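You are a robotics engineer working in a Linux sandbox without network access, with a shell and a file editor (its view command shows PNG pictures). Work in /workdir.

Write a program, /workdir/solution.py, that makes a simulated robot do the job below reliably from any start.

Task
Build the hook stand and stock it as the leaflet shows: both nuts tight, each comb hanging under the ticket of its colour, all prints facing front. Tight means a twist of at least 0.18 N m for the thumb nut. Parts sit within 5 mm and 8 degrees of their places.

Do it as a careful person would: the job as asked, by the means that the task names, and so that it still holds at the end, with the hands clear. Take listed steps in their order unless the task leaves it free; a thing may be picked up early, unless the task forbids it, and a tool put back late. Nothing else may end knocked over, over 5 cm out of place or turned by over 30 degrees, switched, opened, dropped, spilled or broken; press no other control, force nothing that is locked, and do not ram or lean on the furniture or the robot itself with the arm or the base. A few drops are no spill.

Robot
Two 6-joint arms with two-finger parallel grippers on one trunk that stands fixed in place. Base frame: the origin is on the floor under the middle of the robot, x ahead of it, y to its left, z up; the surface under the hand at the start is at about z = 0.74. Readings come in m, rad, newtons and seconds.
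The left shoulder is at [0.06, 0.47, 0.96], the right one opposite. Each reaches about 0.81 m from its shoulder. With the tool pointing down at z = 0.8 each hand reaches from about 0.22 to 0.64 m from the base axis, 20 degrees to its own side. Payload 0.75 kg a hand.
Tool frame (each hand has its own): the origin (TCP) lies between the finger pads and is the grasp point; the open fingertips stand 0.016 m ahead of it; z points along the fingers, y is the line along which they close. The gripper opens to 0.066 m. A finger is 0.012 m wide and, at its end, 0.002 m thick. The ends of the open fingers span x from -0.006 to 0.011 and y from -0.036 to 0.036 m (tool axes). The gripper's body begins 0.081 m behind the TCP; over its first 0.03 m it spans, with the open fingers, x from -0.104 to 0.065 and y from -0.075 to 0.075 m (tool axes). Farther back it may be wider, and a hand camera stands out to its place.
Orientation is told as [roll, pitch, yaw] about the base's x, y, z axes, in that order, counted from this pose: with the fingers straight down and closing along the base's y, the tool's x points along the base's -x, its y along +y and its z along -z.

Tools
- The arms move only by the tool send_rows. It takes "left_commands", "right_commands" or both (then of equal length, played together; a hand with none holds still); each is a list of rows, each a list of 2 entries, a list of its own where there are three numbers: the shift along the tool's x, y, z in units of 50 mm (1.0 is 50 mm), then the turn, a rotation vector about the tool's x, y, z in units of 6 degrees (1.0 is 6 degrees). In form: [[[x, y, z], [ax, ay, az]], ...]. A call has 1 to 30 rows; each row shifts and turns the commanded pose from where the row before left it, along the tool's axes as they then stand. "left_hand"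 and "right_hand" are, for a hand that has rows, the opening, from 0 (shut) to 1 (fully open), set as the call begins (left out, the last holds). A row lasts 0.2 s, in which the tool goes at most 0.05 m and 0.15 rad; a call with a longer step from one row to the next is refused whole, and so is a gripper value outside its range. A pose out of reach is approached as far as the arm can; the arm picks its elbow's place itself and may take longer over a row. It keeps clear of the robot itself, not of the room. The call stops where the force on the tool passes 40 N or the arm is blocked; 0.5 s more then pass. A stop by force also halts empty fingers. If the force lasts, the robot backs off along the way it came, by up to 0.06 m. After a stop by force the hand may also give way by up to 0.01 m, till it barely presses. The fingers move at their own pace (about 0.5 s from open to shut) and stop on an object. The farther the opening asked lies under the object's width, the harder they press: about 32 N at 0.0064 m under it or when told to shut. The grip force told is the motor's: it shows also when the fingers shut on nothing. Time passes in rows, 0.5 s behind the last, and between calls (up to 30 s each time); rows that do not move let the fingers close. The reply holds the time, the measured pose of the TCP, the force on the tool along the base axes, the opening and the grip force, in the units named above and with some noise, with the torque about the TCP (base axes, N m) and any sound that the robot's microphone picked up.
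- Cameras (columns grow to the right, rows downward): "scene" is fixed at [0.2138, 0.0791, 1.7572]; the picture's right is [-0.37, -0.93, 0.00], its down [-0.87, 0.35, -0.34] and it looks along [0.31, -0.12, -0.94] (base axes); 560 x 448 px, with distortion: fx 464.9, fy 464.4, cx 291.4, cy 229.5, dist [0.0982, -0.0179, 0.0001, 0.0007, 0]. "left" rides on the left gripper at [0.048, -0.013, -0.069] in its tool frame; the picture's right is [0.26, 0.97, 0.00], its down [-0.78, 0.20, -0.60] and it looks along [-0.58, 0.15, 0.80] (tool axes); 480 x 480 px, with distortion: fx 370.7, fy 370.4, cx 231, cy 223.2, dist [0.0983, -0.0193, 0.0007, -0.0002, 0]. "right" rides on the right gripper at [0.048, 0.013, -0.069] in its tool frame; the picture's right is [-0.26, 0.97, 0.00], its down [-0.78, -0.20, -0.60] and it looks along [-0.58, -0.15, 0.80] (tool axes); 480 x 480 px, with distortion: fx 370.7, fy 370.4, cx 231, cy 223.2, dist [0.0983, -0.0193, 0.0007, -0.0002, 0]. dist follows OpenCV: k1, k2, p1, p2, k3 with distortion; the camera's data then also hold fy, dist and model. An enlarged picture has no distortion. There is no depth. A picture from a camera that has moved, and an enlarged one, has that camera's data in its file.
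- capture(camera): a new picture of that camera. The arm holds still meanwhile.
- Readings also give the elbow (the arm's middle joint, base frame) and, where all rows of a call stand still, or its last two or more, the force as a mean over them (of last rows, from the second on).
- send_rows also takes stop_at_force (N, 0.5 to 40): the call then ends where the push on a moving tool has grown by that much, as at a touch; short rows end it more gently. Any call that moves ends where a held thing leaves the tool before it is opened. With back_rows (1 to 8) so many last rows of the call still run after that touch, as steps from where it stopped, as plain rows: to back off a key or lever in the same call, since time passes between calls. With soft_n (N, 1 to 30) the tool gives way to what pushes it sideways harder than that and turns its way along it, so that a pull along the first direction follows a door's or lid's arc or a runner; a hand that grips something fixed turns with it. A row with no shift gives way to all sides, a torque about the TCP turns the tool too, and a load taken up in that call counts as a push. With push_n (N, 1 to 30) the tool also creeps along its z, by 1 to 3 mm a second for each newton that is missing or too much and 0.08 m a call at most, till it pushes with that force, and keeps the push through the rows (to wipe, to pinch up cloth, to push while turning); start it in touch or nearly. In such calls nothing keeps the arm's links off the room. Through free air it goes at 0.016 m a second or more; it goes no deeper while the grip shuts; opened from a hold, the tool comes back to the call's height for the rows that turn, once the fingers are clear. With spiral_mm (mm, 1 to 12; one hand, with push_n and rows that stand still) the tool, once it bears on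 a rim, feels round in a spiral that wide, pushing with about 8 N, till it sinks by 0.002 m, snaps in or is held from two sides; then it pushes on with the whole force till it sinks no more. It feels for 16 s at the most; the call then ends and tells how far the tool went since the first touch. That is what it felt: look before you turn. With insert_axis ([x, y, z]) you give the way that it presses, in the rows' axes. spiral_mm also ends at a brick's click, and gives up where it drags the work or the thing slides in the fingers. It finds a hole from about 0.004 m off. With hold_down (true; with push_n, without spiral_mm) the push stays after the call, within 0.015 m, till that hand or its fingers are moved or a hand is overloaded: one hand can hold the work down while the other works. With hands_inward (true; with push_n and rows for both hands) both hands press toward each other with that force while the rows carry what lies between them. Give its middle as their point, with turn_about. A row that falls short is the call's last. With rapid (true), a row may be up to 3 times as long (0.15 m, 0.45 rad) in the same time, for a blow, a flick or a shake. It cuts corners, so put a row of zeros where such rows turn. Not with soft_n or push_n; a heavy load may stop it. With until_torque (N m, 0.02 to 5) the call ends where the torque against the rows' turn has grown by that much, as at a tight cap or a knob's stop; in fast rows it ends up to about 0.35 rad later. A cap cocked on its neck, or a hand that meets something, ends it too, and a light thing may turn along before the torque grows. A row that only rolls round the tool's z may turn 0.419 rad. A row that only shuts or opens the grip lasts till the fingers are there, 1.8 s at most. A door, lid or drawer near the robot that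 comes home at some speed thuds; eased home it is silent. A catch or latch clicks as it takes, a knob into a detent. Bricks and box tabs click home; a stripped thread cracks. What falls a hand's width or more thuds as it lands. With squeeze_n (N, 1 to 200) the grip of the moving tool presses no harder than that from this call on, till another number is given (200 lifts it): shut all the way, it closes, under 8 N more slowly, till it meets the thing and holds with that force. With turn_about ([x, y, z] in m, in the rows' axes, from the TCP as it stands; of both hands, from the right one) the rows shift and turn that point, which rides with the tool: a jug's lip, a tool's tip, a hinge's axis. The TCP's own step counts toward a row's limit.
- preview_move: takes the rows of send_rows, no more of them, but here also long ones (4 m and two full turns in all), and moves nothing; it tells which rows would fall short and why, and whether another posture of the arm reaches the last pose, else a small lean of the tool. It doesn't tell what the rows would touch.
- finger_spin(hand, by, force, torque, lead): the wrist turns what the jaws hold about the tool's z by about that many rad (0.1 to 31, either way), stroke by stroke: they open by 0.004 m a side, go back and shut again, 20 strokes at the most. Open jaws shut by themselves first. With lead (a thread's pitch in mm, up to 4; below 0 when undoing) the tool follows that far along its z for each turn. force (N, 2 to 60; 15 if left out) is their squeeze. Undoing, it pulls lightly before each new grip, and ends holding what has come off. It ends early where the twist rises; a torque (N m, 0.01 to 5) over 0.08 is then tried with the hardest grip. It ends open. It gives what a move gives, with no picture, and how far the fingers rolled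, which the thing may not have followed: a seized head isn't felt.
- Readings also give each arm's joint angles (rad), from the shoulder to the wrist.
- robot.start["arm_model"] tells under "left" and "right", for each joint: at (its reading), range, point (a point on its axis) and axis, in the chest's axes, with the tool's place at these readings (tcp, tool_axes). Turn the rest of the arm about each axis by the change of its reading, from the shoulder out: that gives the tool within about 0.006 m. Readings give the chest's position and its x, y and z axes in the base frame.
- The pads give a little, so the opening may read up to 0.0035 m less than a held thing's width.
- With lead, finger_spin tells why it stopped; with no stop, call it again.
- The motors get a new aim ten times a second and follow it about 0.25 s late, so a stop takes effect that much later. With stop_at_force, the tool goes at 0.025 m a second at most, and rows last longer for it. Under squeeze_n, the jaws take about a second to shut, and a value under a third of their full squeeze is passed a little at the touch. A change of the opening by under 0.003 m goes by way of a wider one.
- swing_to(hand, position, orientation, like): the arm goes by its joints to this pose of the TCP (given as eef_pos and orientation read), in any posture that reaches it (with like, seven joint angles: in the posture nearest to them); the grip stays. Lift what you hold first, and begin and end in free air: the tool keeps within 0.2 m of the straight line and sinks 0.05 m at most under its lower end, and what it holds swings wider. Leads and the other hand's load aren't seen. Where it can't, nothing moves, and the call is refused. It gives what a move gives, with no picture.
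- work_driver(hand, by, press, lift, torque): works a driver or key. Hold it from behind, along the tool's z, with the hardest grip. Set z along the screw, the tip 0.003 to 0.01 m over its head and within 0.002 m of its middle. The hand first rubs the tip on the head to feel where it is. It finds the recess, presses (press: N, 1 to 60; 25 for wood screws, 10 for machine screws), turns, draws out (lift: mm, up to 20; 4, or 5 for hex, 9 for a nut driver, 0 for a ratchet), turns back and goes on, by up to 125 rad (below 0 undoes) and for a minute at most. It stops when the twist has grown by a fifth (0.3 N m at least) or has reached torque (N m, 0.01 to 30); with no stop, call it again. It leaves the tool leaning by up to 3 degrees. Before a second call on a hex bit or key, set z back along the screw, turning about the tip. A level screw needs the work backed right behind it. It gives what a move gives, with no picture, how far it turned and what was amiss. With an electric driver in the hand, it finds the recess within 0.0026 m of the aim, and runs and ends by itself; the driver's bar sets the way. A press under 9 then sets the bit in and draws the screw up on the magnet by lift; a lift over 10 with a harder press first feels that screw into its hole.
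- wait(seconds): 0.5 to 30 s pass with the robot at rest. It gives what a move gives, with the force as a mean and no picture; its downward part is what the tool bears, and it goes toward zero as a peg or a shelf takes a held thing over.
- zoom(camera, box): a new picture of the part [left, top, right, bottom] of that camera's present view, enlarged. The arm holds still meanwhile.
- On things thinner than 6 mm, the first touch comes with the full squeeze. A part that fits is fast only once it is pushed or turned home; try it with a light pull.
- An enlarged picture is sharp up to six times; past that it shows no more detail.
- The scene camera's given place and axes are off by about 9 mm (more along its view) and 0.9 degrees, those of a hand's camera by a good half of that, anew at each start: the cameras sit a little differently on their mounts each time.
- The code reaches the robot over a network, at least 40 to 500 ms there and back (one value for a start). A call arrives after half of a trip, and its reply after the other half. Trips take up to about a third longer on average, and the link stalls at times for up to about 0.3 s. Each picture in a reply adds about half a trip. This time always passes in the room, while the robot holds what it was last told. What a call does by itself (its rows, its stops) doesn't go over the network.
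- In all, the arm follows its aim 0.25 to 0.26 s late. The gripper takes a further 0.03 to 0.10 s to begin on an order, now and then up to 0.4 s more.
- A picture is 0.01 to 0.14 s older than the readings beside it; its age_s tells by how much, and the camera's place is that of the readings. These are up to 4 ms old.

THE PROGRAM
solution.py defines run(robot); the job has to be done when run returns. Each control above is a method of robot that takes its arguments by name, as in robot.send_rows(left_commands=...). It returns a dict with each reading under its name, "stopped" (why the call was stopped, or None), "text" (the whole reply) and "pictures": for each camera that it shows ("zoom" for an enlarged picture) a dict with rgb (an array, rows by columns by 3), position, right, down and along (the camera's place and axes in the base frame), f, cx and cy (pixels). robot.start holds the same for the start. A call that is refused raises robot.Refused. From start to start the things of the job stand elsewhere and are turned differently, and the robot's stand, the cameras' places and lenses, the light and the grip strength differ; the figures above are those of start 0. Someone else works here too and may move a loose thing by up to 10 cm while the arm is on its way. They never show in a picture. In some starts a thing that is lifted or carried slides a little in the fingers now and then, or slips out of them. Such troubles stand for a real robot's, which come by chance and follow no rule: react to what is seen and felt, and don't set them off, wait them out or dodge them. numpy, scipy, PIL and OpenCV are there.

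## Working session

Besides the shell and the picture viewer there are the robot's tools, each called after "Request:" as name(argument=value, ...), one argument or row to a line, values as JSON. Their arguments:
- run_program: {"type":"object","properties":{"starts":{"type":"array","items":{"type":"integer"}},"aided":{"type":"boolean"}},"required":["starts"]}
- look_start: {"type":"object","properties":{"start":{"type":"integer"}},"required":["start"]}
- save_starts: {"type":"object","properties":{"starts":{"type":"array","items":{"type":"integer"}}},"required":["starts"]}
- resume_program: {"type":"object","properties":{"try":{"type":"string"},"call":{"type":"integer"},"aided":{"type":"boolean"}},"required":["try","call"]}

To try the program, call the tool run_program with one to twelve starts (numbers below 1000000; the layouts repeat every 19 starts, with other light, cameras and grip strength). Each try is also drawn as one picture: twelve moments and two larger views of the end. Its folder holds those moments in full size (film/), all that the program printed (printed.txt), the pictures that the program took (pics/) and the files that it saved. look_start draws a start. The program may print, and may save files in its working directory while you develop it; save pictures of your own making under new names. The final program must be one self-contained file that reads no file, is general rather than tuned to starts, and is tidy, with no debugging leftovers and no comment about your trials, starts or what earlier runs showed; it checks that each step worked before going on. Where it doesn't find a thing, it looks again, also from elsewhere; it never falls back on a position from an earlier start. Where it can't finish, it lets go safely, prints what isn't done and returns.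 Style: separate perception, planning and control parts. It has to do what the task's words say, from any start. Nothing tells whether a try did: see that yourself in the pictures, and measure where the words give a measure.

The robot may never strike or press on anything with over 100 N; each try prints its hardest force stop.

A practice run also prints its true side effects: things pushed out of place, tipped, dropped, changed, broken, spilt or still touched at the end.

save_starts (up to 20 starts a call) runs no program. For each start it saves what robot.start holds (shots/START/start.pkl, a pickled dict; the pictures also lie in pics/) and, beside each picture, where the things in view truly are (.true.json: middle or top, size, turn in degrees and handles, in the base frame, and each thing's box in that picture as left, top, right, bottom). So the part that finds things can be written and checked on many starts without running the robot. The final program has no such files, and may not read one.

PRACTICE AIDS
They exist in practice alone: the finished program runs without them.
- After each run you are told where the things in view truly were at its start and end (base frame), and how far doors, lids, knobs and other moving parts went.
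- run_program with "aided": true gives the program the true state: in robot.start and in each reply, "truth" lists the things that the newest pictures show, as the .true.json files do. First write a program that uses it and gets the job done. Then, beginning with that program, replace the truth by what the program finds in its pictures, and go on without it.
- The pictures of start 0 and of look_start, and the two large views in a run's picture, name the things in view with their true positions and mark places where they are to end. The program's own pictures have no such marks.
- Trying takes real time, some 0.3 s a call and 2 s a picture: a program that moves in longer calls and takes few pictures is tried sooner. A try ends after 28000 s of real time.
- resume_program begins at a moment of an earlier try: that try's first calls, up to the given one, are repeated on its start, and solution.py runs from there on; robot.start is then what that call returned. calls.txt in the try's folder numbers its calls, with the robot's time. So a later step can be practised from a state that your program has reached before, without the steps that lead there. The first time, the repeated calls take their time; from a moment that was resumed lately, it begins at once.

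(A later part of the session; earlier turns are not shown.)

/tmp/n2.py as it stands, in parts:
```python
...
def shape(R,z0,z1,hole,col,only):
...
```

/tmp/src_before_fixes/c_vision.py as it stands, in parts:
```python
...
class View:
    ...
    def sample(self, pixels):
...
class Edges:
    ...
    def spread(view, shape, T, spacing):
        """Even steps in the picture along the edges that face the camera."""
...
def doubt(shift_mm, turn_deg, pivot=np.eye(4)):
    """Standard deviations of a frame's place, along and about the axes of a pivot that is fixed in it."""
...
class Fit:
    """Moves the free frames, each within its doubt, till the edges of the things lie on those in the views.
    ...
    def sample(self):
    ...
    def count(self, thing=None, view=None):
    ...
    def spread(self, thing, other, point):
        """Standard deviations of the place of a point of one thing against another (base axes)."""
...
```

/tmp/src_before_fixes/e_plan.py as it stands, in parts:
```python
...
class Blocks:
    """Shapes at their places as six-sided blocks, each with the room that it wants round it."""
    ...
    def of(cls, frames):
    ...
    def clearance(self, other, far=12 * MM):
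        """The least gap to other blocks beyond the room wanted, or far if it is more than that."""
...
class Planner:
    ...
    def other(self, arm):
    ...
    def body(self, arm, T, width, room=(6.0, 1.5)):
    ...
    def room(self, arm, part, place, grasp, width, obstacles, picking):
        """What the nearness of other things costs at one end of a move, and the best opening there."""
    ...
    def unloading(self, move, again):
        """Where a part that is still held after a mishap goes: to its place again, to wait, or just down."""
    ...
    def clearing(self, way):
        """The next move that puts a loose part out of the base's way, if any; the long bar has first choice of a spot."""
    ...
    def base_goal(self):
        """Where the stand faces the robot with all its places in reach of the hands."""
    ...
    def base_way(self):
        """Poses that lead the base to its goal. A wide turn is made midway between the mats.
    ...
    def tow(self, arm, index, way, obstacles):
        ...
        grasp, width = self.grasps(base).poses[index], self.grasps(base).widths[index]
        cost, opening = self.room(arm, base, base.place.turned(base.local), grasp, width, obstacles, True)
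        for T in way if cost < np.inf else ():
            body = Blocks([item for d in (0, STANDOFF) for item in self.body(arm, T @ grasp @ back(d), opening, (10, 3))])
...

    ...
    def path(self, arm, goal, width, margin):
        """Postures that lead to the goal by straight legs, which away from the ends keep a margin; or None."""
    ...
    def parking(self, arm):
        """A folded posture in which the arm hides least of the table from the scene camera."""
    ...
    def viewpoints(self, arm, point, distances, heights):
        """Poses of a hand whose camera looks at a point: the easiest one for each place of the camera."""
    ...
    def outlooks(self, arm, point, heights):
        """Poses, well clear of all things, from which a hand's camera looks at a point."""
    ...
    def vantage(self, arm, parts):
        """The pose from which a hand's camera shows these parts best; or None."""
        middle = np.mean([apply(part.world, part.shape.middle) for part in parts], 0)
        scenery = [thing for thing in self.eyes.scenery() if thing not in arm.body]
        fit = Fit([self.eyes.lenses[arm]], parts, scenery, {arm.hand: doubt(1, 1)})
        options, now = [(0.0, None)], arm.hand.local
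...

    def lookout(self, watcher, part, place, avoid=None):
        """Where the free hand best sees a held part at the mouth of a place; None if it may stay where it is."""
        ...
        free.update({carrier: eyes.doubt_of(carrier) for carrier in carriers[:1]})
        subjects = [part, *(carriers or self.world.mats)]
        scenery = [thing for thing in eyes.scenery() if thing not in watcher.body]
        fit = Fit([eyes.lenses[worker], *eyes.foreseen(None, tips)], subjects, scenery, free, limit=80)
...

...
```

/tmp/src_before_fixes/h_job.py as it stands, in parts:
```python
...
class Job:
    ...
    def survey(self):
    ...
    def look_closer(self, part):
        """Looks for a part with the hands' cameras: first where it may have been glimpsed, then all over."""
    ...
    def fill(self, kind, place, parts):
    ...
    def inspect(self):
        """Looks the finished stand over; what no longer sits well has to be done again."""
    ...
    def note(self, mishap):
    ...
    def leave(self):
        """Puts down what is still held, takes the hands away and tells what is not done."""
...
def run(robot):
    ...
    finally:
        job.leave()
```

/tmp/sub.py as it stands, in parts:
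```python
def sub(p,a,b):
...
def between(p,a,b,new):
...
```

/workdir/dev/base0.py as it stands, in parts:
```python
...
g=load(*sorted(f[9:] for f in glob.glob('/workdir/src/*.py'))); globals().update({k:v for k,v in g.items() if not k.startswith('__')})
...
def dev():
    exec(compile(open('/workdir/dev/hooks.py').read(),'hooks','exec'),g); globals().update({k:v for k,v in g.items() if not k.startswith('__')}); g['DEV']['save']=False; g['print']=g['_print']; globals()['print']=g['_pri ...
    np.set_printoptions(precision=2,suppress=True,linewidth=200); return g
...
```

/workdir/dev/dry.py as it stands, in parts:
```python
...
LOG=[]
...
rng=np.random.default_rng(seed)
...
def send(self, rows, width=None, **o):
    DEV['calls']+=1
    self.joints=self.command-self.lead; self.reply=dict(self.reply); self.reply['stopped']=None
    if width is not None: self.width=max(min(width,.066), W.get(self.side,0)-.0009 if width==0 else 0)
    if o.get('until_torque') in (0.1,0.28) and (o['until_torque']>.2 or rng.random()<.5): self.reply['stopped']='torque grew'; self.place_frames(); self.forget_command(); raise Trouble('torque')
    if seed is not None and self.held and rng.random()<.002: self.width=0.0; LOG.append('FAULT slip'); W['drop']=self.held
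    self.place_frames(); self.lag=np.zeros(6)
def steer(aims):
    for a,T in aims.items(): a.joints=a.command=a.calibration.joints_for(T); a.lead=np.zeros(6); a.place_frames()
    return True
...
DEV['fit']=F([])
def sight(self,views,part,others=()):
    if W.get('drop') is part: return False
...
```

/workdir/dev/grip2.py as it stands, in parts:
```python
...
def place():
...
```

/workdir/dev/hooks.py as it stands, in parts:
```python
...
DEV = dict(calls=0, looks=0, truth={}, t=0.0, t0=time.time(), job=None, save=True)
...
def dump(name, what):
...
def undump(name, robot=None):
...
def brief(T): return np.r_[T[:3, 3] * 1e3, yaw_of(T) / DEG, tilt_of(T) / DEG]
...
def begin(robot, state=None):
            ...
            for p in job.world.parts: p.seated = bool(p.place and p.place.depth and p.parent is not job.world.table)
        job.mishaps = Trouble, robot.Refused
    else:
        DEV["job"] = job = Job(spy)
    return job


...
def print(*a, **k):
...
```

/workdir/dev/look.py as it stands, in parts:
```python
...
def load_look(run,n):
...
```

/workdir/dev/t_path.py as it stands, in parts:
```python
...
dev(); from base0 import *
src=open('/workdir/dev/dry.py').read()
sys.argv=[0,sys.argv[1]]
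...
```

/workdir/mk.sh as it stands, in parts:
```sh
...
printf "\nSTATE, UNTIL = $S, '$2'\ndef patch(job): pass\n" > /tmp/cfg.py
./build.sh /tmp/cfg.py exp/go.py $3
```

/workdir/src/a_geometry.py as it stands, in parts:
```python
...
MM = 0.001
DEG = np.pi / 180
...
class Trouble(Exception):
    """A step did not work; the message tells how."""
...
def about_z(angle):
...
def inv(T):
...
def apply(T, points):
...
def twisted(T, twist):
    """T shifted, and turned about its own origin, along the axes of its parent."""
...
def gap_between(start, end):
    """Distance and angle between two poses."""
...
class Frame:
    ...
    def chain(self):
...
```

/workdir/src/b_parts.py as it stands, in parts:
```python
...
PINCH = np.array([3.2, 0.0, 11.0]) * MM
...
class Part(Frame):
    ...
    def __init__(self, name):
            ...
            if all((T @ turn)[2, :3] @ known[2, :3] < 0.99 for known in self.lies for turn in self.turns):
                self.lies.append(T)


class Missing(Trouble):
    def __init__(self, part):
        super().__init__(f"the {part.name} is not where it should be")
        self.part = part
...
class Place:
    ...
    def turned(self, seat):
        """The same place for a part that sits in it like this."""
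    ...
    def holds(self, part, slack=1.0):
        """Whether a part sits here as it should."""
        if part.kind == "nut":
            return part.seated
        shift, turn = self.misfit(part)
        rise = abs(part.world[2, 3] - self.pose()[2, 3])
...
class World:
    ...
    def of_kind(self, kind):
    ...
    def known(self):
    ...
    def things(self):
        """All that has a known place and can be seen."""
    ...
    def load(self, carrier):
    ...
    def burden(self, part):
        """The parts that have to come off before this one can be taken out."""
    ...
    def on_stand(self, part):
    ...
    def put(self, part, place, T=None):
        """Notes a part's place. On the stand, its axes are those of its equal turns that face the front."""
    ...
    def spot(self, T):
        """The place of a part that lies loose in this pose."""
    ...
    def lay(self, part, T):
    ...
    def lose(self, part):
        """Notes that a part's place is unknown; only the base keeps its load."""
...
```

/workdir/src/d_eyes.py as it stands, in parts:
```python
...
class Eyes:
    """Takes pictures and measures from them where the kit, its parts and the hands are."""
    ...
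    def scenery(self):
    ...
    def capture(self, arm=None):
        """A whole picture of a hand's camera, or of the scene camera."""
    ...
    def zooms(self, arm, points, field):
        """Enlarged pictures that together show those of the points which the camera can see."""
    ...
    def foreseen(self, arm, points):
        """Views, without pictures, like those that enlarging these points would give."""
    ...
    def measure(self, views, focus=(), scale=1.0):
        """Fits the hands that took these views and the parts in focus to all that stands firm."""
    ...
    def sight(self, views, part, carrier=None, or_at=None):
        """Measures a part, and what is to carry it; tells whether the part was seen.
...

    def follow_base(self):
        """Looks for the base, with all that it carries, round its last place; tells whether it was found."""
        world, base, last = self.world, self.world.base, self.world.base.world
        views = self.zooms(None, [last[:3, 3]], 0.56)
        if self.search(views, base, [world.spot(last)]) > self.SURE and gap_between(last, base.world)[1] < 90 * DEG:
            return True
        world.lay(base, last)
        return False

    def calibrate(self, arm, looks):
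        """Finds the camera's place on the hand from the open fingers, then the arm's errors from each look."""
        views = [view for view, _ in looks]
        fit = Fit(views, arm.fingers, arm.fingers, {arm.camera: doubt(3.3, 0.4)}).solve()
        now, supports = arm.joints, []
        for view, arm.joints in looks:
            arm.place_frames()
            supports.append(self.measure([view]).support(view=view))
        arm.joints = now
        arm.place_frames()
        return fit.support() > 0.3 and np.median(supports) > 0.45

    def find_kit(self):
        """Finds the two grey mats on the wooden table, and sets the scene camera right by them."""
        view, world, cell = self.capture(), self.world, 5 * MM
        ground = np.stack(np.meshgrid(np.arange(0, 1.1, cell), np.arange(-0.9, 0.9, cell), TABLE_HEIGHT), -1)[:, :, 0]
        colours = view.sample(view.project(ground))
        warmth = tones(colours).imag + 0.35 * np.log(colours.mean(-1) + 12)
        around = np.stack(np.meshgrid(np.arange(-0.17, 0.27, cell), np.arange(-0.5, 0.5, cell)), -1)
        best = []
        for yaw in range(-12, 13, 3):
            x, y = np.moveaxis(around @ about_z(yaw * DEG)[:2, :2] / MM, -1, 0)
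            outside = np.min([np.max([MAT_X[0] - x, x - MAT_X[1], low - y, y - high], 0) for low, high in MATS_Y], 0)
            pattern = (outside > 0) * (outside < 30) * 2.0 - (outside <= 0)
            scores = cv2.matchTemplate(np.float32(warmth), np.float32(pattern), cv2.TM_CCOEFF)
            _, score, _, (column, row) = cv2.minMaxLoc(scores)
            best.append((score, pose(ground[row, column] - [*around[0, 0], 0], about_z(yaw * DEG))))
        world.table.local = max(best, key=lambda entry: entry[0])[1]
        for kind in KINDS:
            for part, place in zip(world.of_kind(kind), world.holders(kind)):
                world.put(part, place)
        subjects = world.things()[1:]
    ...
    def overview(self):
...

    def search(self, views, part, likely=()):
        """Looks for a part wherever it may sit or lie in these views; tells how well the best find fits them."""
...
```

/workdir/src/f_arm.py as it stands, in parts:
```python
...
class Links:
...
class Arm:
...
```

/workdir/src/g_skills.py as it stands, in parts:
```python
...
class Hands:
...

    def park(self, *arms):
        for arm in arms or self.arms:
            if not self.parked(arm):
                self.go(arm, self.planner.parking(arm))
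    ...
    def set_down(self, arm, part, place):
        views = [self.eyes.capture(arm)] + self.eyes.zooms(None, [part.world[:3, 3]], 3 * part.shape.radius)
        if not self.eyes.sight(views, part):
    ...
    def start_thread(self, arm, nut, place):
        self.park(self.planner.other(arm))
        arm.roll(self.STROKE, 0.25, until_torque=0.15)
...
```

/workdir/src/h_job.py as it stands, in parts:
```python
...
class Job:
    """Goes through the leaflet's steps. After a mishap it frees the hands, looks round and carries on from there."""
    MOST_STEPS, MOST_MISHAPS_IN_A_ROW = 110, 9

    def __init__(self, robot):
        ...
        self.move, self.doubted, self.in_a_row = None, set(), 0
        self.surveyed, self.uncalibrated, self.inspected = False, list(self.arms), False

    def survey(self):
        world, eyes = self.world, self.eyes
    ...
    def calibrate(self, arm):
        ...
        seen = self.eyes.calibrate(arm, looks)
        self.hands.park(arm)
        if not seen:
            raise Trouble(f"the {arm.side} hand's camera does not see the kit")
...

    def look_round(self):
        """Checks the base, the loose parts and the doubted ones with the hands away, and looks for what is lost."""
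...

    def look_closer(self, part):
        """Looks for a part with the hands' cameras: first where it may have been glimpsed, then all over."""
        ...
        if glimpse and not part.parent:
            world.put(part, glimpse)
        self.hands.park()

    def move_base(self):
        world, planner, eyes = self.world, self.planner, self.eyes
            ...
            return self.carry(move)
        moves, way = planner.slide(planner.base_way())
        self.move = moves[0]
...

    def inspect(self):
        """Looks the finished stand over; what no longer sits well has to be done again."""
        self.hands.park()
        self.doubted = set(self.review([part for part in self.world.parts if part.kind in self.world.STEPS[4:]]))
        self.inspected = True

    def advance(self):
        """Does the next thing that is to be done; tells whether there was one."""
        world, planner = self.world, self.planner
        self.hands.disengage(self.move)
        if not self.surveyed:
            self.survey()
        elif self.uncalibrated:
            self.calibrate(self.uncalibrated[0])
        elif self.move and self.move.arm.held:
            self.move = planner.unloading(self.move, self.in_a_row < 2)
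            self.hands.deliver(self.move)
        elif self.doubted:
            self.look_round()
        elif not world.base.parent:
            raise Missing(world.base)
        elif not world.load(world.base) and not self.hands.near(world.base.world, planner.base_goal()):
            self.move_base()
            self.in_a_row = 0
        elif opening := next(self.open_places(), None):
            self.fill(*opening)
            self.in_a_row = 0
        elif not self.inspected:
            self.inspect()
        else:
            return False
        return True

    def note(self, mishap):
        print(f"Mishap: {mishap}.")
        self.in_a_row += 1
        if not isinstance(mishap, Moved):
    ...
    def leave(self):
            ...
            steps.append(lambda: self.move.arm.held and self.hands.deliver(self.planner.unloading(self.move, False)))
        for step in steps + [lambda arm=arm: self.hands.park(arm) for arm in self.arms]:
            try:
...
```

```bash
cd /workdir; cat > /tmp/e7.py <<'EOF'
import sys; sys.path.insert(0,'/workdir/dev')
from sub import *
G='src/g_skills.py'; B='src/b_parts.py'; D='src/d_eyes.py'; E='src/e_plan.py'; H='src/h_job.py'
between(D,'    def follow_base(self):','    def calibrate(self','''    def follow_base(self, least):
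        """Looks for the base, with all that it carries, round its last place; tells whether it was seen so well."""
        world, base, last = self.world, self.world.base, self.world.base.world
        views = self.zooms(None, [last[:3, 3]], 0.56)
        if self.search(views, base, [world.spot(last)]) > least and gap_between(last, base.world)[1] < 90 * DEG:
            return True
        world.lay(base, last)
        return False

''')
sub(D,'''    def search(self, views, part, likely=()):''','''    def close_up(self, part):
        """Enlarged pictures of the scene camera that show a part."""
        return self.zooms(None, [apply(part.world, part.shape.middle)], max(3.5 * part.shape.radius, self.FIELD))

    def search(self, views, part, likely=()):''')
sub(G,'''[self.eyes.capture(arm)] + self.eyes.zooms(None, [part.world[:3, 3]], 3 * part.shape.radius)''','''[self.eyes.capture(arm)] + self.eyes.close_up(part)''')
# ---- planner
between(E,'''        scenery = [thing for thing in self.eyes.scenery() if thing not in arm.body]
''','    def lookout','''        fit, options = Fit([self.eyes.lenses[arm]], parts, self.eyes.scenery(), {arm.hand: doubt(1, 1)}), [(0.0, None)]
        for T in list(self.outlooks(arm, middle, (20, 40, 65))):
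            with arm.imagined(T):
                fit.sample()
            options.append((sum(fit.count(part) ** 0.5 for part in parts), T))
        return max(options, key=lambda option: option[0])[1]

''')
between(E,'''        subjects = [part, *(carriers or self.world.mats)]
''',None,'''        fit = Fit([], [part, *(carriers or self.world.mats)], eyes.scenery(), free, limit=80)

        def foresee(*views):
            fit.views = views
            return fit.foresee()

        def blur(T, others=None):
            with watcher.imagined(T):
                others = foresee(eyes.lenses[worker], *eyes.foreseen(None, tips)) if others is None else others
                fit.normal = np.eye(len(others)) + 0.3 * others + foresee(*eyes.foreseen(watcher, tips))
            return np.mean([np.linalg.norm(fit.spread(part, place.parent, tip)[:3] * [1, 1, 0.5]) for tip in part.tips])

        def clear(T):
            blocks = Blocks(self.body(watcher, T, watcher.FULL_WIDTH, (22.0, 22.0)))
            return blocks.clearance(obstacles, MM) > 0 and blocks.clearance(busy, MM) > 0

        hands = [T for group in self.viewpoints(watcher, tips.mean(0), (0.2, 0.3), (12, 30, 50))
                 for T in itertools.islice(filter(clear, group), len(tips))
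                 if avoid is None or gap_between(T, avoid)[0] > 0.06]
        with watcher.imagined(watcher.calibration.tool(self.parking(watcher))):
            usual = foresee(eyes.lenses[worker], *eyes.foreseen(None, tips))
        options = [(blur(T), T) for T in sorted(hands, key=lambda T: blur(T, usual))[:8]]
        if avoid is None and clear(watcher.hand.world):
            options.append((0.8 * blur(watcher.hand.world), None))
        if not options:
            raise Trouble(f"there is no place from which to watch the {part.name}")
        return min(options, key=lambda option: option[0])[1]
''')
sub(E,'''        cost, opening = self.room(arm, base, base.place.turned(base.local), grasp, width, obstacles, True)
''','''        with_load = Blocks.of([thing for thing in self.world.things() + self.world.bounds if thing is not base])
        cost, opening = self.room(arm, base, base.place.turned(base.local), grasp, width, with_load, True)
''')
# ---- job
sub(H,'''        self.surveyed, self.uncalibrated, self.inspected = False, list(self.arms), False
''','''        self.surveyed, self.uncalibrated, self.looked, self.inspected = False, list(self.arms), False, False
        self.loaded_slides = 0
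''')
sub(H,'MOST_STEPS, MOST_MISHAPS_IN_A_ROW = 110, 9','MOST_STEPS, MOST_MISHAPS_IN_A_ROW, MOST_LOADED_SLIDES = 130, 9, 4')
between(H,'    def look_round(self):','    def look_closer','''    def follow_base(self):
        """Finds where the base stands now; the arms make way for the scene camera only as far as they must."""
        free = [arm for arm in self.arms if not arm.held]
        for arms, least in (([], self.eyes.SURE), (free, self.eyes.SURE), (self.arms, self.eyes.SEEN)):
            self.hands.park(arms)
            if self.eyes.follow_base(least):
                return
        raise Missing(self.world.base)

    def look_round(self):
        """Checks the base, the loose parts and the doubted ones with the hands away, and looks for what is lost."""
        world, eyes = self.world, self.eyes
        if world.base.parent:
            self.follow_base()
        self.hands.park(self.arms)
        views, unsure = eyes.overview(), []
        for part in world.known():
            if not part.place.depth and part is not world.base and eyes.absent(eyes.close_up(part), part):
                world.lose(part)
            elif part.place.depth and part in self.doubted and not (part.kind == "nut" and part.seated):
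                unsure += [part] * (eyes.absent(views, part) or (world.on_stand(part) and not part.seated))
        self.review(unsure)
        lost = [part for part in world.parts if not part.parent]
        for part in lost:
            if eyes.locate(views, part) < eyes.SURE:
                self.look_closer(part)
                views = eyes.overview()
        self.review([part for part in lost if world.on_stand(part)])
        self.doubted, self.looked = set(), True

    def review(self, parts):
        """Looks with all cameras at how parts sit in their places, and at what they carry.

        A part that is not seen there is lost, unless what rests on it is still in place.
        """
        world, eyes, lookers, views = self.world, self.eyes, [], []
        parts = [part for part in world.known() if not set(parts).isdisjoint(part.chain())
                 and not (part.kind == "nut" and part.seated)]
        if not parts:
            return
        points = [apply(part.world, part.shape.middle) for part in parts]
        for arm in self.arms:
            if (T := self.planner.vantage(arm, parts)) is not None:
                self.hands.travel(arm, T, arm.FULL_WIDTH)
                lookers.append(arm)
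        for arm in lookers:
            views += [eyes.capture(arm)] + eyes.zooms(arm, points, 0.2)
        views += eyes.zooms(None, points, 0.2)
        seen = eyes.measure(views, parts[::-1]).seen
        for part in parts[::-1]:
            if world.burden(part):
                part.seated = True
            elif seen[part] < eyes.SEEN and not eyes.sight(views, part):
                world.lose(part)
            else:
                part.seated = part.place.holds(part, 1.25 if part.seated else 1.0)
        self.hands.park(self.arms)

''')
sub(H,'''            world.put(part, glimpse)
        self.hands.park()
''','''            world.put(part, glimpse)
        self.hands.park(self.arms)
''')
sub(H,'''        self.hands.park(arm)
        if not seen''','''        self.hands.park([arm])
        if not seen''')
between(H,'    def move_base(self):','        moves, way = planner.slide','''    def base_astray(self):
        """Whether the base has to be slid; once it carries parts, only if it is far off, and not over and over."""
        base, goal = self.world.base, self.planner.base_goal()
        if not self.world.load(base):
            return not self.hands.near(base.world, goal)
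        return not self.hands.near(base.world, goal, 3.0) and self.loaded_slides < self.MOST_LOADED_SLIDES

    def move_base(self):
        world, planner, eyes = self.world, self.planner, self.eyes
        self.loaded_slides += bool(world.load(world.base))
        move = planner.clearing(planner.base_way())
        if move:
            return self.carry(move)
        if not self.looked:
            return self.look_round()
''')
sub(H,'''        self.inspected = False

    def open_places''','''        self.looked = self.inspected = False

    def open_places''')
between(H,'    def inspect(self):','    def note(self','''    def inspect(self):
        """Looks the finished stand over; what no longer sits well has to be done again."""
        self.follow_base()
        self.hands.park(self.arms)
        self.review([part for part in self.world.parts if part.kind in ("hook", "sign")])
        self.inspected = True

    def advance(self):
        """Does the next thing that is to be done; tells whether there was one."""
        world = self.world
        self.hands.disengage(self.move)
        if not self.surveyed:
            self.survey()
        elif self.uncalibrated:
            self.calibrate(self.uncalibrated[0])
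        elif self.move and self.move.arm.held:
            self.follow_base()
            self.move = self.planner.unloading(self.move, self.in_a_row < 2)
            self.hands.deliver(self.move)
        elif self.doubted:
            self.look_round()
        elif not world.base.parent:
            raise Missing(world.base)
        elif opening := next(self.open_places(), None):
            if self.base_astray():
                self.move_base()
            else:
                self.fill(*opening)
            self.in_a_row = 0
        elif not self.inspected:
            self.inspect()
        else:
            return False
        return True

''')
sub(H,'[lambda arm=arm: self.hands.park(arm) for arm in self.arms]','[lambda arm=arm: self.hands.park([arm]) for arm in self.arms]')
sub(G,'''    def park(self, *arms):
        for arm in arms or self.arms:
''','''    def park(self, arms):
        for arm in arms:
''')
sub(G,'self.park(self.planner.other(arm))','self.park([self.planner.other(arm)])')
EOF
python3 /tmp/e7.py; grep -n "park(" src/*.py; sed -n '/def open_places/,/def inspect/p' src/h_job.py
```

```text
src/g_skills.py:35:    def park(self, arms):
src/g_skills.py:233:        self.park([self.planner.other(arm)])
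src/h_job.py:38:        self.hands.park([arm])
src/h_job.py:47:            self.hands.park(arms)
src/h_job.py:57:        self.hands.park(self.arms)
src/h_job.py:99:        self.hands.park(self.arms)
src/h_job.py:117:        self.hands.park(self.arms)
src/h_job.py:172:        self.hands.park(self.arms)
src/h_job.py:229:        for step in steps + [lambda arm=arm: self.hands.park([arm]) for arm in self.arms]:
    def open_places(self):
        """The leaflet's places that are not yet properly filled, in order, each with the parts that may fill it."""
        world = self.world
        for kind in world.STEPS[1:]:
            places = world.targets(kind)[::-1 if kind in ("upright", "ticket") else 1]
            homes = [place and world.home(place, kind) for place in places]
            for i, place in enumerate(places):
                if not homes[i]:
                    sitting = [place and world.sitting(place, kind) for place in places]
                    taken = sitting if kind == "nut" else homes[:i]
                    parts = [part for part in world.of_kind(kind) if part not in taken]
                    parts = [sitting[i]] if sitting[i] else parts
                    yield kind, place, {part: 1.5 * (part in homes) for part in parts
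                                        if part.parent and place and part.colour == place.colour}

    def fill(self, kind, place, parts):
        moves = [move._replace(cost=move.cost + extra) for part, extra in parts.items()
                 if (move := self.planner.route(part, place))]
        if not moves:
            self.doubted.update(parts)
            raise Trouble(f"no {kind} can be brought to its place")
        self.carry(min(moves, key=lambda move: move.cost))

    def inspect(self):
```

```bash
cd /workdir; cat > /tmp/e8.py <<'EOF'
import sys; sys.path.insert(0,'/workdir/dev')
from sub import *
H='src/h_job.py'; B='src/b_parts.py'
sub(H,'''        self.loaded_slides += bool(world.load(world.base))
        move = planner.clearing(planner.base_way())
        if move:
            return self.carry(move)
        if not self.looked:
            return self.look_round()
''','''        if not self.looked:
            return self.look_round()
        self.loaded_slides += bool(world.load(world.base))
        if move := planner.clearing(planner.base_way()):
            return self.carry(move)
''')
sub(H,'''        parts = [part for part in world.known() if not set(parts).isdisjoint(part.chain())
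                 and not (part.kind == "nut" and part.seated)]
''','''        parts = set(parts)
        for part in world.parts:
            parts.update(world.burden(part) if part in parts else ())
        parts = [part for part in world.parts if part in parts and not part.tight]
''')
sub(H,'''part in self.doubted and not (part.kind == "nut" and part.seated):''','''part in self.doubted and not part.tight:''')
sub(B,'''                self.lies.append(T)
''','''                self.lies.append(T)

    @property
    def tight(self):
        return self.kind == "nut" and self.seated
''')
sub(B,'            return part.seated\n','            return part.tight\n')
sub('dev/dry.py','self.joints=self.command-self.lead;','self.joints=self.command-self.lead-self.lag; self.joints=self.command-self.lead-self.lag;')
sub('dev/dry.py','self.place_frames(); self.lag=np.zeros(6)','self.place_frames()')
sub('dev/dry.py','a.lead=np.zeros(6); ','a.sense=np.zeros(6); a.lag=np.zeros(6); ')
sub('dev/dry.py','def sight(self,views,part,others=()):','''def follow_base(self,least):
    if seed is not None and self.world.load(self.world.base) and rng.random()<.15:
        b=self.world.base; d=np.array([rng.uniform(0,.09),rng.uniform(-.02,.02),0,0,0,rng.normal()*.1]); self.world.lay(b,twisted(j.planner.base_goal(),d)); LOG.append('FAULT base moved')
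    return True
Eyes.follow_base=follow_base
def sight(self,views,part,carrier=None,or_at=None):''')
sub('dev/dry.py',"""or rng.random()<.5)""","""or rng.random()<.08)""")
sub('dev/hooks.py','''        job.mishaps = Trouble, robot.Refused
''','''        job.mishaps = Trouble, robot.Refused
        job.__dict__.setdefault("looked", True); job.__dict__.setdefault("loaded_slides", 0)
''')
open('/workdir/dev/hooks.py','a').write('''

def verdict(job):
    """true places on the stand, from zooms (aided runs)"""
    w, e, seen, base = job.world, job.eyes, [], None
    if not w.base.parent: return
    for y in (150, 102, 34, -34, -102, -150):
        for z in (170, 30):
            DEV["truth"] = None; n, DEV["first"] = DEV.get("first", 0), 1e9
            e.zooms(None, [apply(w.base.world, np.array([20 if z > 50 else -50, y, z]) * MM)], 0.1) if z > 50 or y == 34 else 0; DEV["first"] = n
            t = DEV["truth"] or []
            for t in t["things"] if isinstance(t, dict) else t:
                if "centre" in t and not any(o["name"] == t["name"] and np.linalg.norm(np.subtract(o["centre"], t["centre"])) < 0.006 for o in seen): seen.append(t)
    base = next((t for t in seen if t["name"] == "hook stand base"), None)
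    if not base: return
    R, rows = about_z(-(base["yaw"] + 90) * DEG), {}
    for t in seen:
        p = R @ (np.subtract(t["centre"], base["centre"]) * 1e3) + [0, 0, 22]
        if t is not base: rows.setdefault(t["name"].split()[-1], []).append((-p[1], f"{t['name'][0] if t['name'].split()[-1] in ('comb', 'ticket') else ''}{p[0]:.0f},{p[1]:.0f},{p[2]:.0f} y{(t['yaw'] - base['yaw'] + 90) % 360 - 90:.0f} t{t['tilt']}"))
    print("TRUE base", base["centre"], base["yaw"], " | ".join(k + ": " + "; ".join(r for _, r in sorted(v)) for k, v in rows.items()))
''')
sub('exp/go.py','''        job.leave()
''','''        job.leave()
        verdict(job)
''')
EOF
python3 /tmp/e8.py; cd dev; ls ../runs | grep "^030\|^029"; (python3 dry.py 030_start20 & python3 dry.py 030_start26 1; wait)
```

```text
029_start15
029_start16
029_start3
029_start35
030_start20
030_start23
030_start24
030_start26
030_start27
030_start29
030_start31
030_start37
Mishap: the nut does not get tight.
Mishap: the nut does not get tight.
The stand is built and stocked.
030_start20 steps 35 calls 846 175s nutR5.2 barR4.2 SLIDE uprL3.2 uprR2.1 uprL0.1 panL1.1 barR0.6 nutL1.7 TROUB nutL3.5 nutR0.5 TROUB nutR1.2 hooR0.8 hooR0.4 hooR0.3 hooR0.2 comR0.6 comR0.4 comR0.3 comR0.3 ticL3.1 ticR0.4 ticL1.7 ticL0.6 ticL0.3 sigL1.5
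Mishap: the upright is not where it should be.
Mishap: the upright is not where it should be.
Mishap: the nut binds before it is down.
The stand is built and stocked.
030_start26 steps 39 calls 756 186s nutL4.2 nutR4.0 barR6.0 SLIDE SLIDE uprL2.8 TROUB uprL0.1 TROUB uprL0.0 panL0.2 barR1.6 nutL0.5 nutR0.5 TROUB nutR1.2 hooR2.8 hooR0.9 hooR0.5 hooR0.3 comR0.7 comR0.5 comR0.6 comR0.3 ticL1.2 ticL0.4 ticL0.2 ticL0.0 sigL0.6
```

```bash
cd /workdir/dev; cat > t_ls.py <<'EOF'
from look import *
import time
g['say']=lambda *a:None
for k in (8,9,10,11,12,17,20,24,29):
  job=undump(f'/tmp/dry/030_start20@{k}.pkl'); DEV['job']=job; w=job.world; P=job.planner; out=[]
  for a in job.arms: a.joints=P.parking(a); a.place_frames()
  for d in ((.09,0,0),(.06,.03,10),(.05,-.03,-15)):
    w.lay(w.base,twisted(P.base_goal(),np.array([d[0],d[1],0,0,0,d[2]*DEG]))); t=time.time()
    try:
        way=P.base_way(); moves,part=P.slide(way); out.append(f"{len(part)}/{len(way)} "+" ".join(f"{m.arm.side[0]}{np.round(apply(m.grasp,PINCH)*1e3).astype(int).tolist()}" for m in moves)+f" {time.time()-t:.0f}s")
    except Trouble as e: out.append('none')
  print(k,next(job.open_places(),['end'])[0],*out,sep=' | ')
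EOF
python3 t_ls.py
```

```text
8 | upright | 7/7 l[43, 150, 32] r[43, -150, 32] 1s | 7/7 l[43, 150, 32] r[43, -150, 32] 0s | 8/8 l[43, 150, 40] r[43, -150, 32] 0s
9 | upright | 7/7 l[43, 150, 40] r[43, -150, 32] 1s | 7/7 l[-61, 45, 21] r[43, -150, 32] 0s | 8/8 l[43, 150, 40] r[43, -150, 32] 0s
10 | upright | 7/7 l[43, 150, 32] r[-61, -45, 21] 2s | 7/7 l[43, 150, 32] r[-61, -45, 21] 0s | 8/8 l[43, 150, 40] r[43, -115, 22] 0s
11 | panel | 7/7 l[43, 150, 40] r[-61, -45, 21] 2s | 7/7 l[-61, 45, 21] r[-61, -45, 21] 2s | 8/8 l[43, 150, 40] r[43, -115, 22] 0s
12 | bar | 7/7 l[-61, 45, 21] r[-61, -45, 21] 2s | 7/7 l[-61, 45, 21] r[-61, -45, 21] 1s | 8/8 l[-61, 45, 21] r[-61, -45, 21] 1s
17 | nut | 7/7 l[-61, 45, 21] r[-61, -45, 21] 3s | 7/7 l[-61, 45, 21] r[-61, -45, 21] 1s | 8/8 l[-61, 45, 21] r[-61, -45, 21] 1s
20 | hook | 5/7 r[-61, 0, 21] 2s | 5/7 r[-61, 0, 21] 1s | 5/8 r[-61, 0, 21] 0s
24 | comb | none | none | none
29 | ticket | none | none | none
```

```bash
cd /workdir; cat dev/t_fall.py; echo ----; cat dev/t_route2.py; ls runs/029_start3 runs/029_start3/pics; python3 - <<'EOF'
import json
for n in (3,15,16):
    d=json.load(open(f'shots/{n}/pics/000_scene.true.json'))['things']
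    print(n,[(t['name'][-4:],t['centre'],t['yaw'],t['tilt'],t['foot_top_z']) for t in d if t['name'] in('display hook','hook stand base','hook bar')])
EOF
```

```text
from look import *
ims=[]
def report(p,t):
    if not p.parent: return None
    c=apply(p.world,np.array([-35.8,0,-6.9])*MM); return (c-t['centre']-(w.table.world[:3,3]-[.47+OFF[int(run)%19][0],OFF[int(run)%19][1],.74]))*1e3, round(tilt_of(p.world)/DEG), t['tilt']
for run in sys.argv[1].split(','):
  for n,sel in ((900,slice(0,3)),(900,slice(3,4)),(901,slice(0,1)),(902,slice(0,1)),(903,slice(0,1))):
    if not os.path.exists(glob.glob(f'/workdir/runs/029_start{run}')[0]+f'/look{n}.pkl'): continue
    job,views,t,_=load_look('029_start'+run,n); views=views[sel]
    w,e=job.world,job.eyes
    p=[h for h in w.of_kind('hook') if not (h.place and h.place.depth)][0]
    t0=time.process_time(); sc=e.search(views,p); print(run,n,len(views),round(sc,2),report(p,t),round(time.process_time()-t0,1))
    f=Fit(views,[p] if p.parent else w.mats,e.scenery(),{views[-1].camera:doubt(1e-3,1e-3)}); f.refine((1,))
    v=views[-1]; c=v.project(np.array(t['centre'])); h=int(.075*v.focal[0]/apply(inv(v.camera.world),np.array(t['centre']))[2])
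    ims_=[]
    for im in (draw(v,f.edges,2),cv2.resize(cv2.cvtColor(np.uint8((e.evidence(v,p)+1)*127),cv2.COLOR_GRAY2BGR),None,fx=2,fy=2)):
        im=np.pad(im,((2*h,2*h),(2*h,2*h),(0,0))); x,y=(c*2).astype(int); ims_.append(cv2.resize(im[y:y+4*h,x:x+4*h],(330,330)))
    ims.append(ims_[0] if len(sys.argv)<3 else ims_[1])
sheet(ims,'/workdir/pics/a.png',5)
----
from look import *
for run in sys.argv[1].split(','):
    job,views,t,_=load_look('029_start'+run,900); w,e,P=job.world,job.eyes,job.planner
    p=[h for h in w.of_kind('hook') if not (h.place and h.place.depth)][0]
    e.search(views[3:],p); print(run,brief(p.world),p.world[:3,:3])
    dump(f'/workdir/runs/029_start{run}/look910.pkl',(job,[],t,None))
    ob=P.obstacles(p); src=p.place.turned(p.local); G=P.grasps(p)
    hold=w.vacancies('hook')[0]
    for c,arm,i,pl in P.choices(p,src,hold):
        g=G.poses[i]
        def who(T,wd):
            out=[]
            for k,it in enumerate(P.body(arm,T,wd)):
                for th in w.things()+w.bounds:
                    if th is not p and Blocks([it]).clearance(Blocks.of([th]))<0: out.append((k,th.name,round(Blocks([it]).clearance(Blocks.of([th]))*1e3)))
            return out
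        print(arm.side,round(c,2),apply(g,PINCH)*1e3,g[:3,2],g[:3,0],'pick',np.round(P.room(arm,p,src,g,G.widths[i],ob,True)[0],1),who(p.world@g,G.widths[i]+.01),'place',np.round(P.room(arm,p,pl,g,G.widths[i],ob,False)[0],1),who(pl.pose()@g,G.widths[i]+.01))
runs/029_start3:
calls.txt
film
film.png
log.txt
look001.pkl
look002.pkl
look003.pkl
look004.pkl
look005.pkl
look006.pkl
look007.pkl
look008.pkl
look009.pkl
look010.pkl
look011.pkl
look012.pkl
look013.pkl
look014.pkl
look015.pkl
look016.pkl
look900.pkl
look901.pkl
look902.pkl
look903.pkl
look910.pkl
pics
printed.txt
solution.py
state0025.pkl
state0036.pkl

runs/029_start3/pics:
000_left.json
000_left.png
000_right.json
000_right.png
000_scene.json
000_scene.png
004_scene.json
004_scene.png
005_zoom.json
005_zoom.png
006_zoom.json
006_zoom.png
007_zoom.json
007_zoom.png
010_left.json
010_left.png
012_left.json
012_left.png
015_left.json
015_left.png
018_left.json
018_left.png
022_right.json
022_right.png
025_right.json
025_right.png
027_right.json
027_right.png
031_right.json
031_right.png
034_zoom.json
034_zoom.png
035_zoom.json
035_zoom.png
036_zoom.json
036_zoom.png
037_zoom.json
037_zoom.png
039_right.json
039_right.png
042_right.json
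042_right.png
044_right.json
044_right.png
3 [('base', [0.602, -0.107, 0.762], -90.0, 0, [0.74, 0.784]), (' bar', [0.454, -0.099, 0.751], -92.0, 0, [0.74, 0.763]), ('hook', [0.43, -0.287, 0.751], 112.0, 104, [0.722, 0.78]), ('hook', [0.434, -0.385, 0.779], -90.0, 0, [0.759, 0.799]), ('hook', [0.434, -0.437, 0.779], -90.0, 0, [0.759, 0.799]), ('hook', [0.434, -0.489, 0.779], -90.0, 0, [0.759, 0.799])]
15 [('base', [0.594, -0.056, 0.762], -85.0, 0, [0.74, 0.784]), (' bar', [0.458, -0.063, 0.751], -91.0, 0, [0.74, 0.763]), ('hook', [0.434, -0.283, 0.779], -90.0, 0, [0.759, 0.799]), ('hook', [0.434, -0.335, 0.779], -90.0, 0, [0.759, 0.799]), ('hook', [0.434, -0.387, 0.779], -90.0, 0, [0.759, 0.799]), ('hook', [0.421, -0.518, 0.754], 75.0, 90, [0.74, 0.768])]
16 [('base', [0.591, -0.103, 0.762], -92.0, 0, [0.74, 0.784]), (' bar', [0.425, -0.1, 0.751], -92.0, 0, [0.74, 0.763]), ('hook', [0.384, -0.333, 0.779], -90.0, 0, [0.759, 0.799]), ('hook', [0.384, -0.385, 0.779], -90.0, 0, [0.759, 0.799]), ('hook', [0.405, -0.442, 0.774], 77.0, 25, [0.735, 0.813]), ('hook', [0.384, -0.489, 0.779], -90.0, 0, [0.759, 0.799])]
```

```bash
cd /workdir; python3 dev/sheet.py 4 400 runs/029_start3/pics/007_zoom.png runs/029_start3/pics/037_zoom.png runs/029_start3/pics/039_right.png runs/029_start3/pics/042_right.png $(ls runs/029_start15/pics/*zoom.png | sed -n '3p;7p') $(ls runs/029_start15/pics/*right.png | tail -3 | head -2) $(ls runs/029_start16/pics/*zoom.png | sed -n '3p;7p') $(ls runs/029_start16/pics/*right.png | tail -3 | head -2)
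```

```text
(no output)
```

View /workdir/pics/a.png

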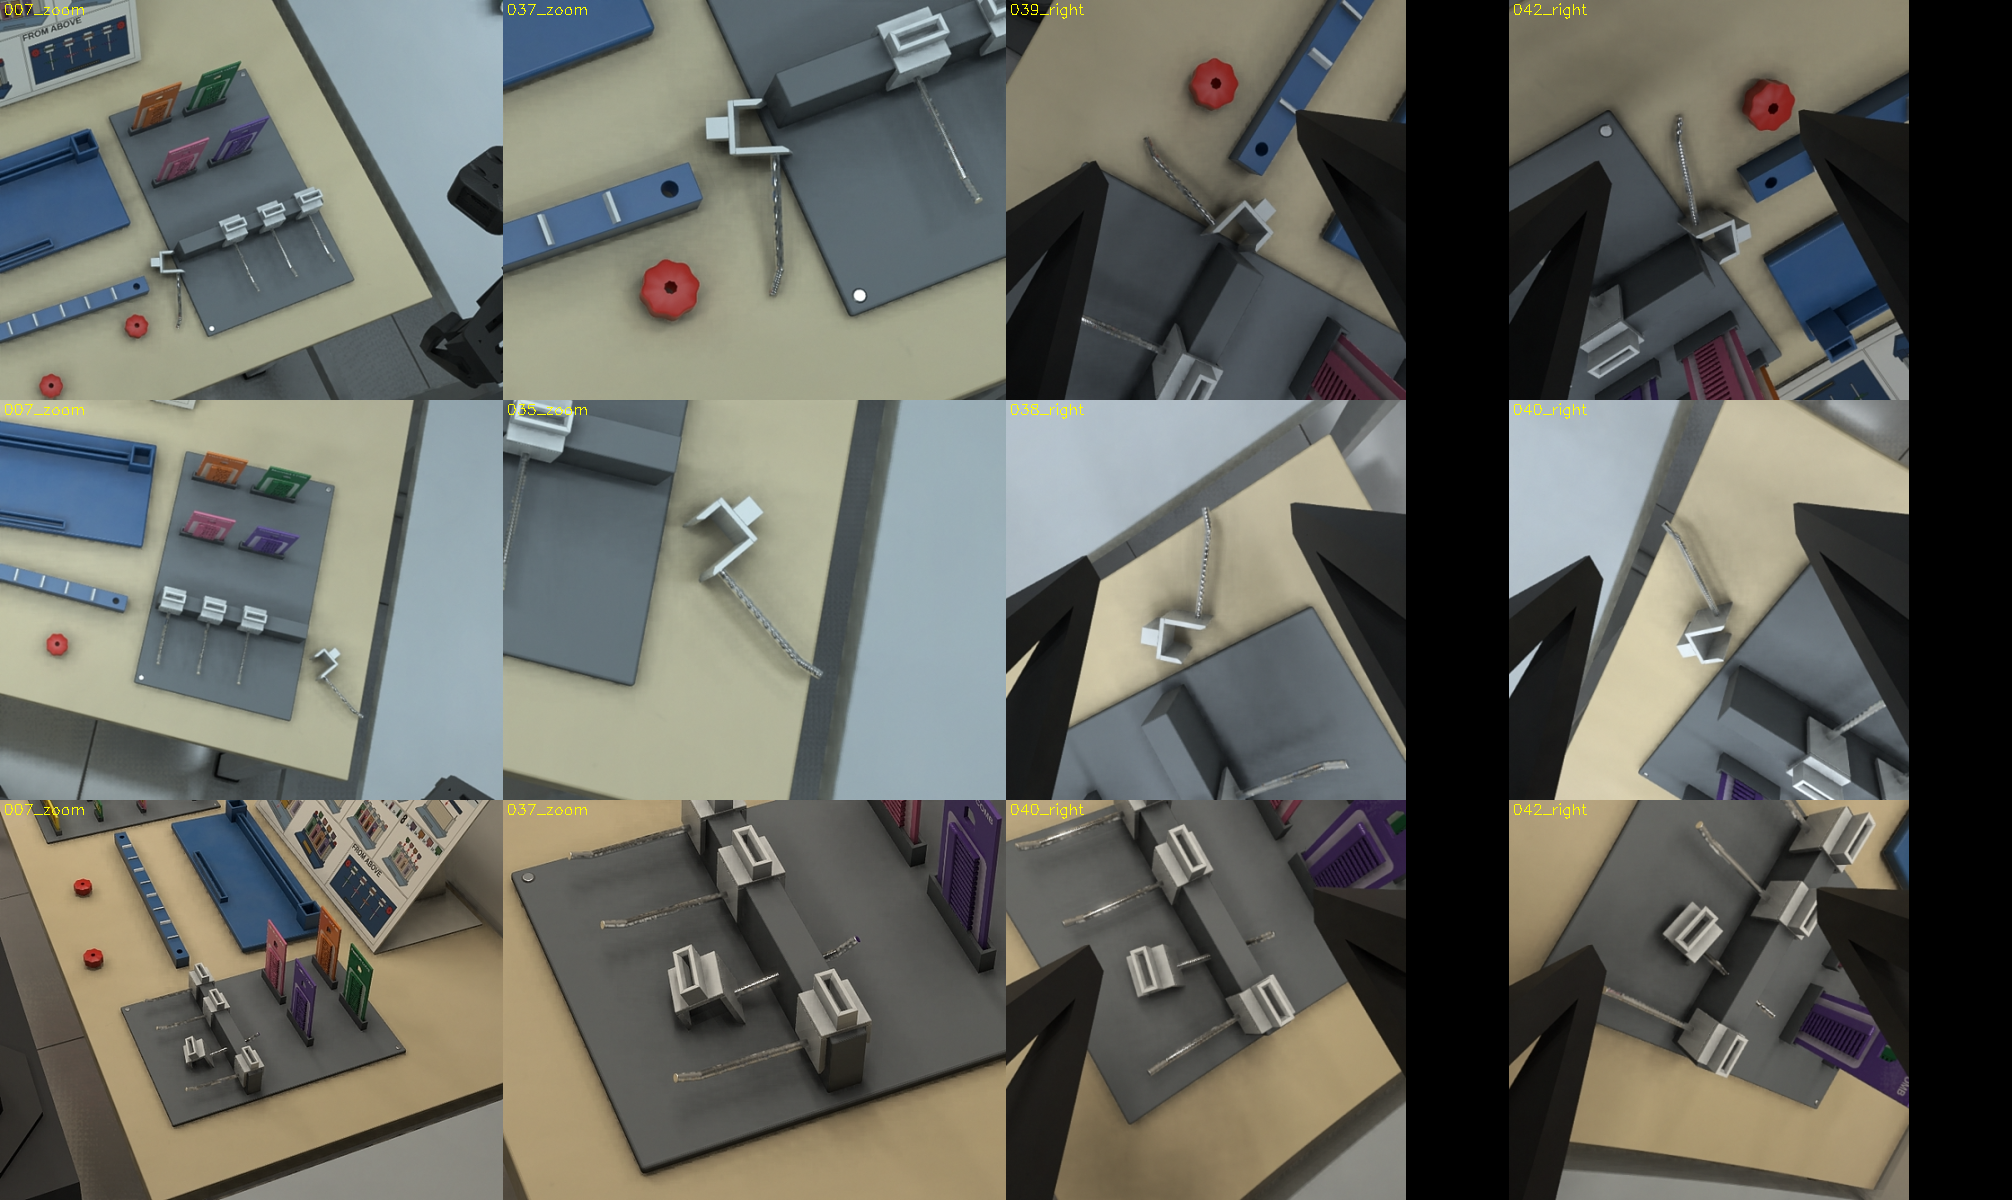

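```bash
cd /workdir/dev; cat > t_mk.py <<'EOF'
from look import *
g['say']=lambda *a:None
for run in (3,15,16):
    job,views,t,_=load_look(f'029_start{run}',900); w,e,P=job.world,job.eyes,job.planner
    p=[h for h in w.of_kind('hook') if not (h.place and h.place.depth)][0]
    print(run,e.search(views[3:],p),brief(p.world),brief(inv(w.table.world)@p.world),p.world[:3,:3].round(2).tolist())
    job.__dict__.update(looked=True,loaded_slides=0,doubted=set(),uncalibrated=[])
    for q in w.parts: q.seated=False
    for q in w.parts:
        if not q.parent: print('lost',q.name)
    for a in job.arms: a.robot=None; a.joints=P.parking(a); a.place_frames()
    e.robot=None; dump(f'/tmp/dry/f{run}@0.pkl',job)
for T in p.lies: print(T[2,:3],T[2,3]*1e3)
EOF
python3 t_mk.py; (timeout 550 python3 dry.py /tmp/dry/f3@0.pkl & timeout 550 python3 dry.py /tmp/dry/f15@0.pkl; wait)
```

```text
3 0.7410650131154678 [ 465.96 -290.09  756.39  -29.64  103.35] [  -5.42 -192.48   16.39  -30.05  103.35] [[0.93, 0.04, 0.36], [-0.34, -0.26, 0.9], [0.13, -0.96, -0.23]]
15 0.7309804545522354 [ 455.33 -499.14  754.41   51.39   85.85] [ -21.23 -444.8    14.41   51.93   85.85] [[0.62, -0.05, 0.78], [0.79, 0.05, -0.62], [-0.01, 1.0, 0.07]]
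lost nut
16 0.8504491470396448 [ 385.52 -412.22  762.79  165.71   25.35] [ -49.47 -332.66   22.8   166.38   25.35] [[-0.88, -0.25, -0.41], [0.22, -0.97, 0.11], [-0.43, 0.0, 0.9]]
[-0.5   0.    0.87] 17.093015521891143
[0. 1. 0.] 14.000000013400001
[-1.  0.  0.] 13.4
[ 0. -1.  0.] 14.000000013400001
[-0.81  0.   -0.59] 12.00333684143225
[ 0.31  0.   -0.95] 14.101328526713822
Mishap: the hook cannot be put out of the base's way.
Mishap: the hook cannot be put out of the base's way.
f3 steps 9 calls 59 48s nutL9.2 nutR5.4 barR4.1 TROUB TROUB
Mishap: no hook can be brought to its place.
Mishap: no hook can be brought to its place.
f15 steps 20 calls 421 140s nutR1.1 hooR2.9 barR4.9 SLIDE uprL3.9 uprR2.5 uprL0.5 panL0.8 barR1.1 nutL1.2 nutR0.5 hooR1.3 hooR0.6 hooR0.4 TROUB TROUB
```

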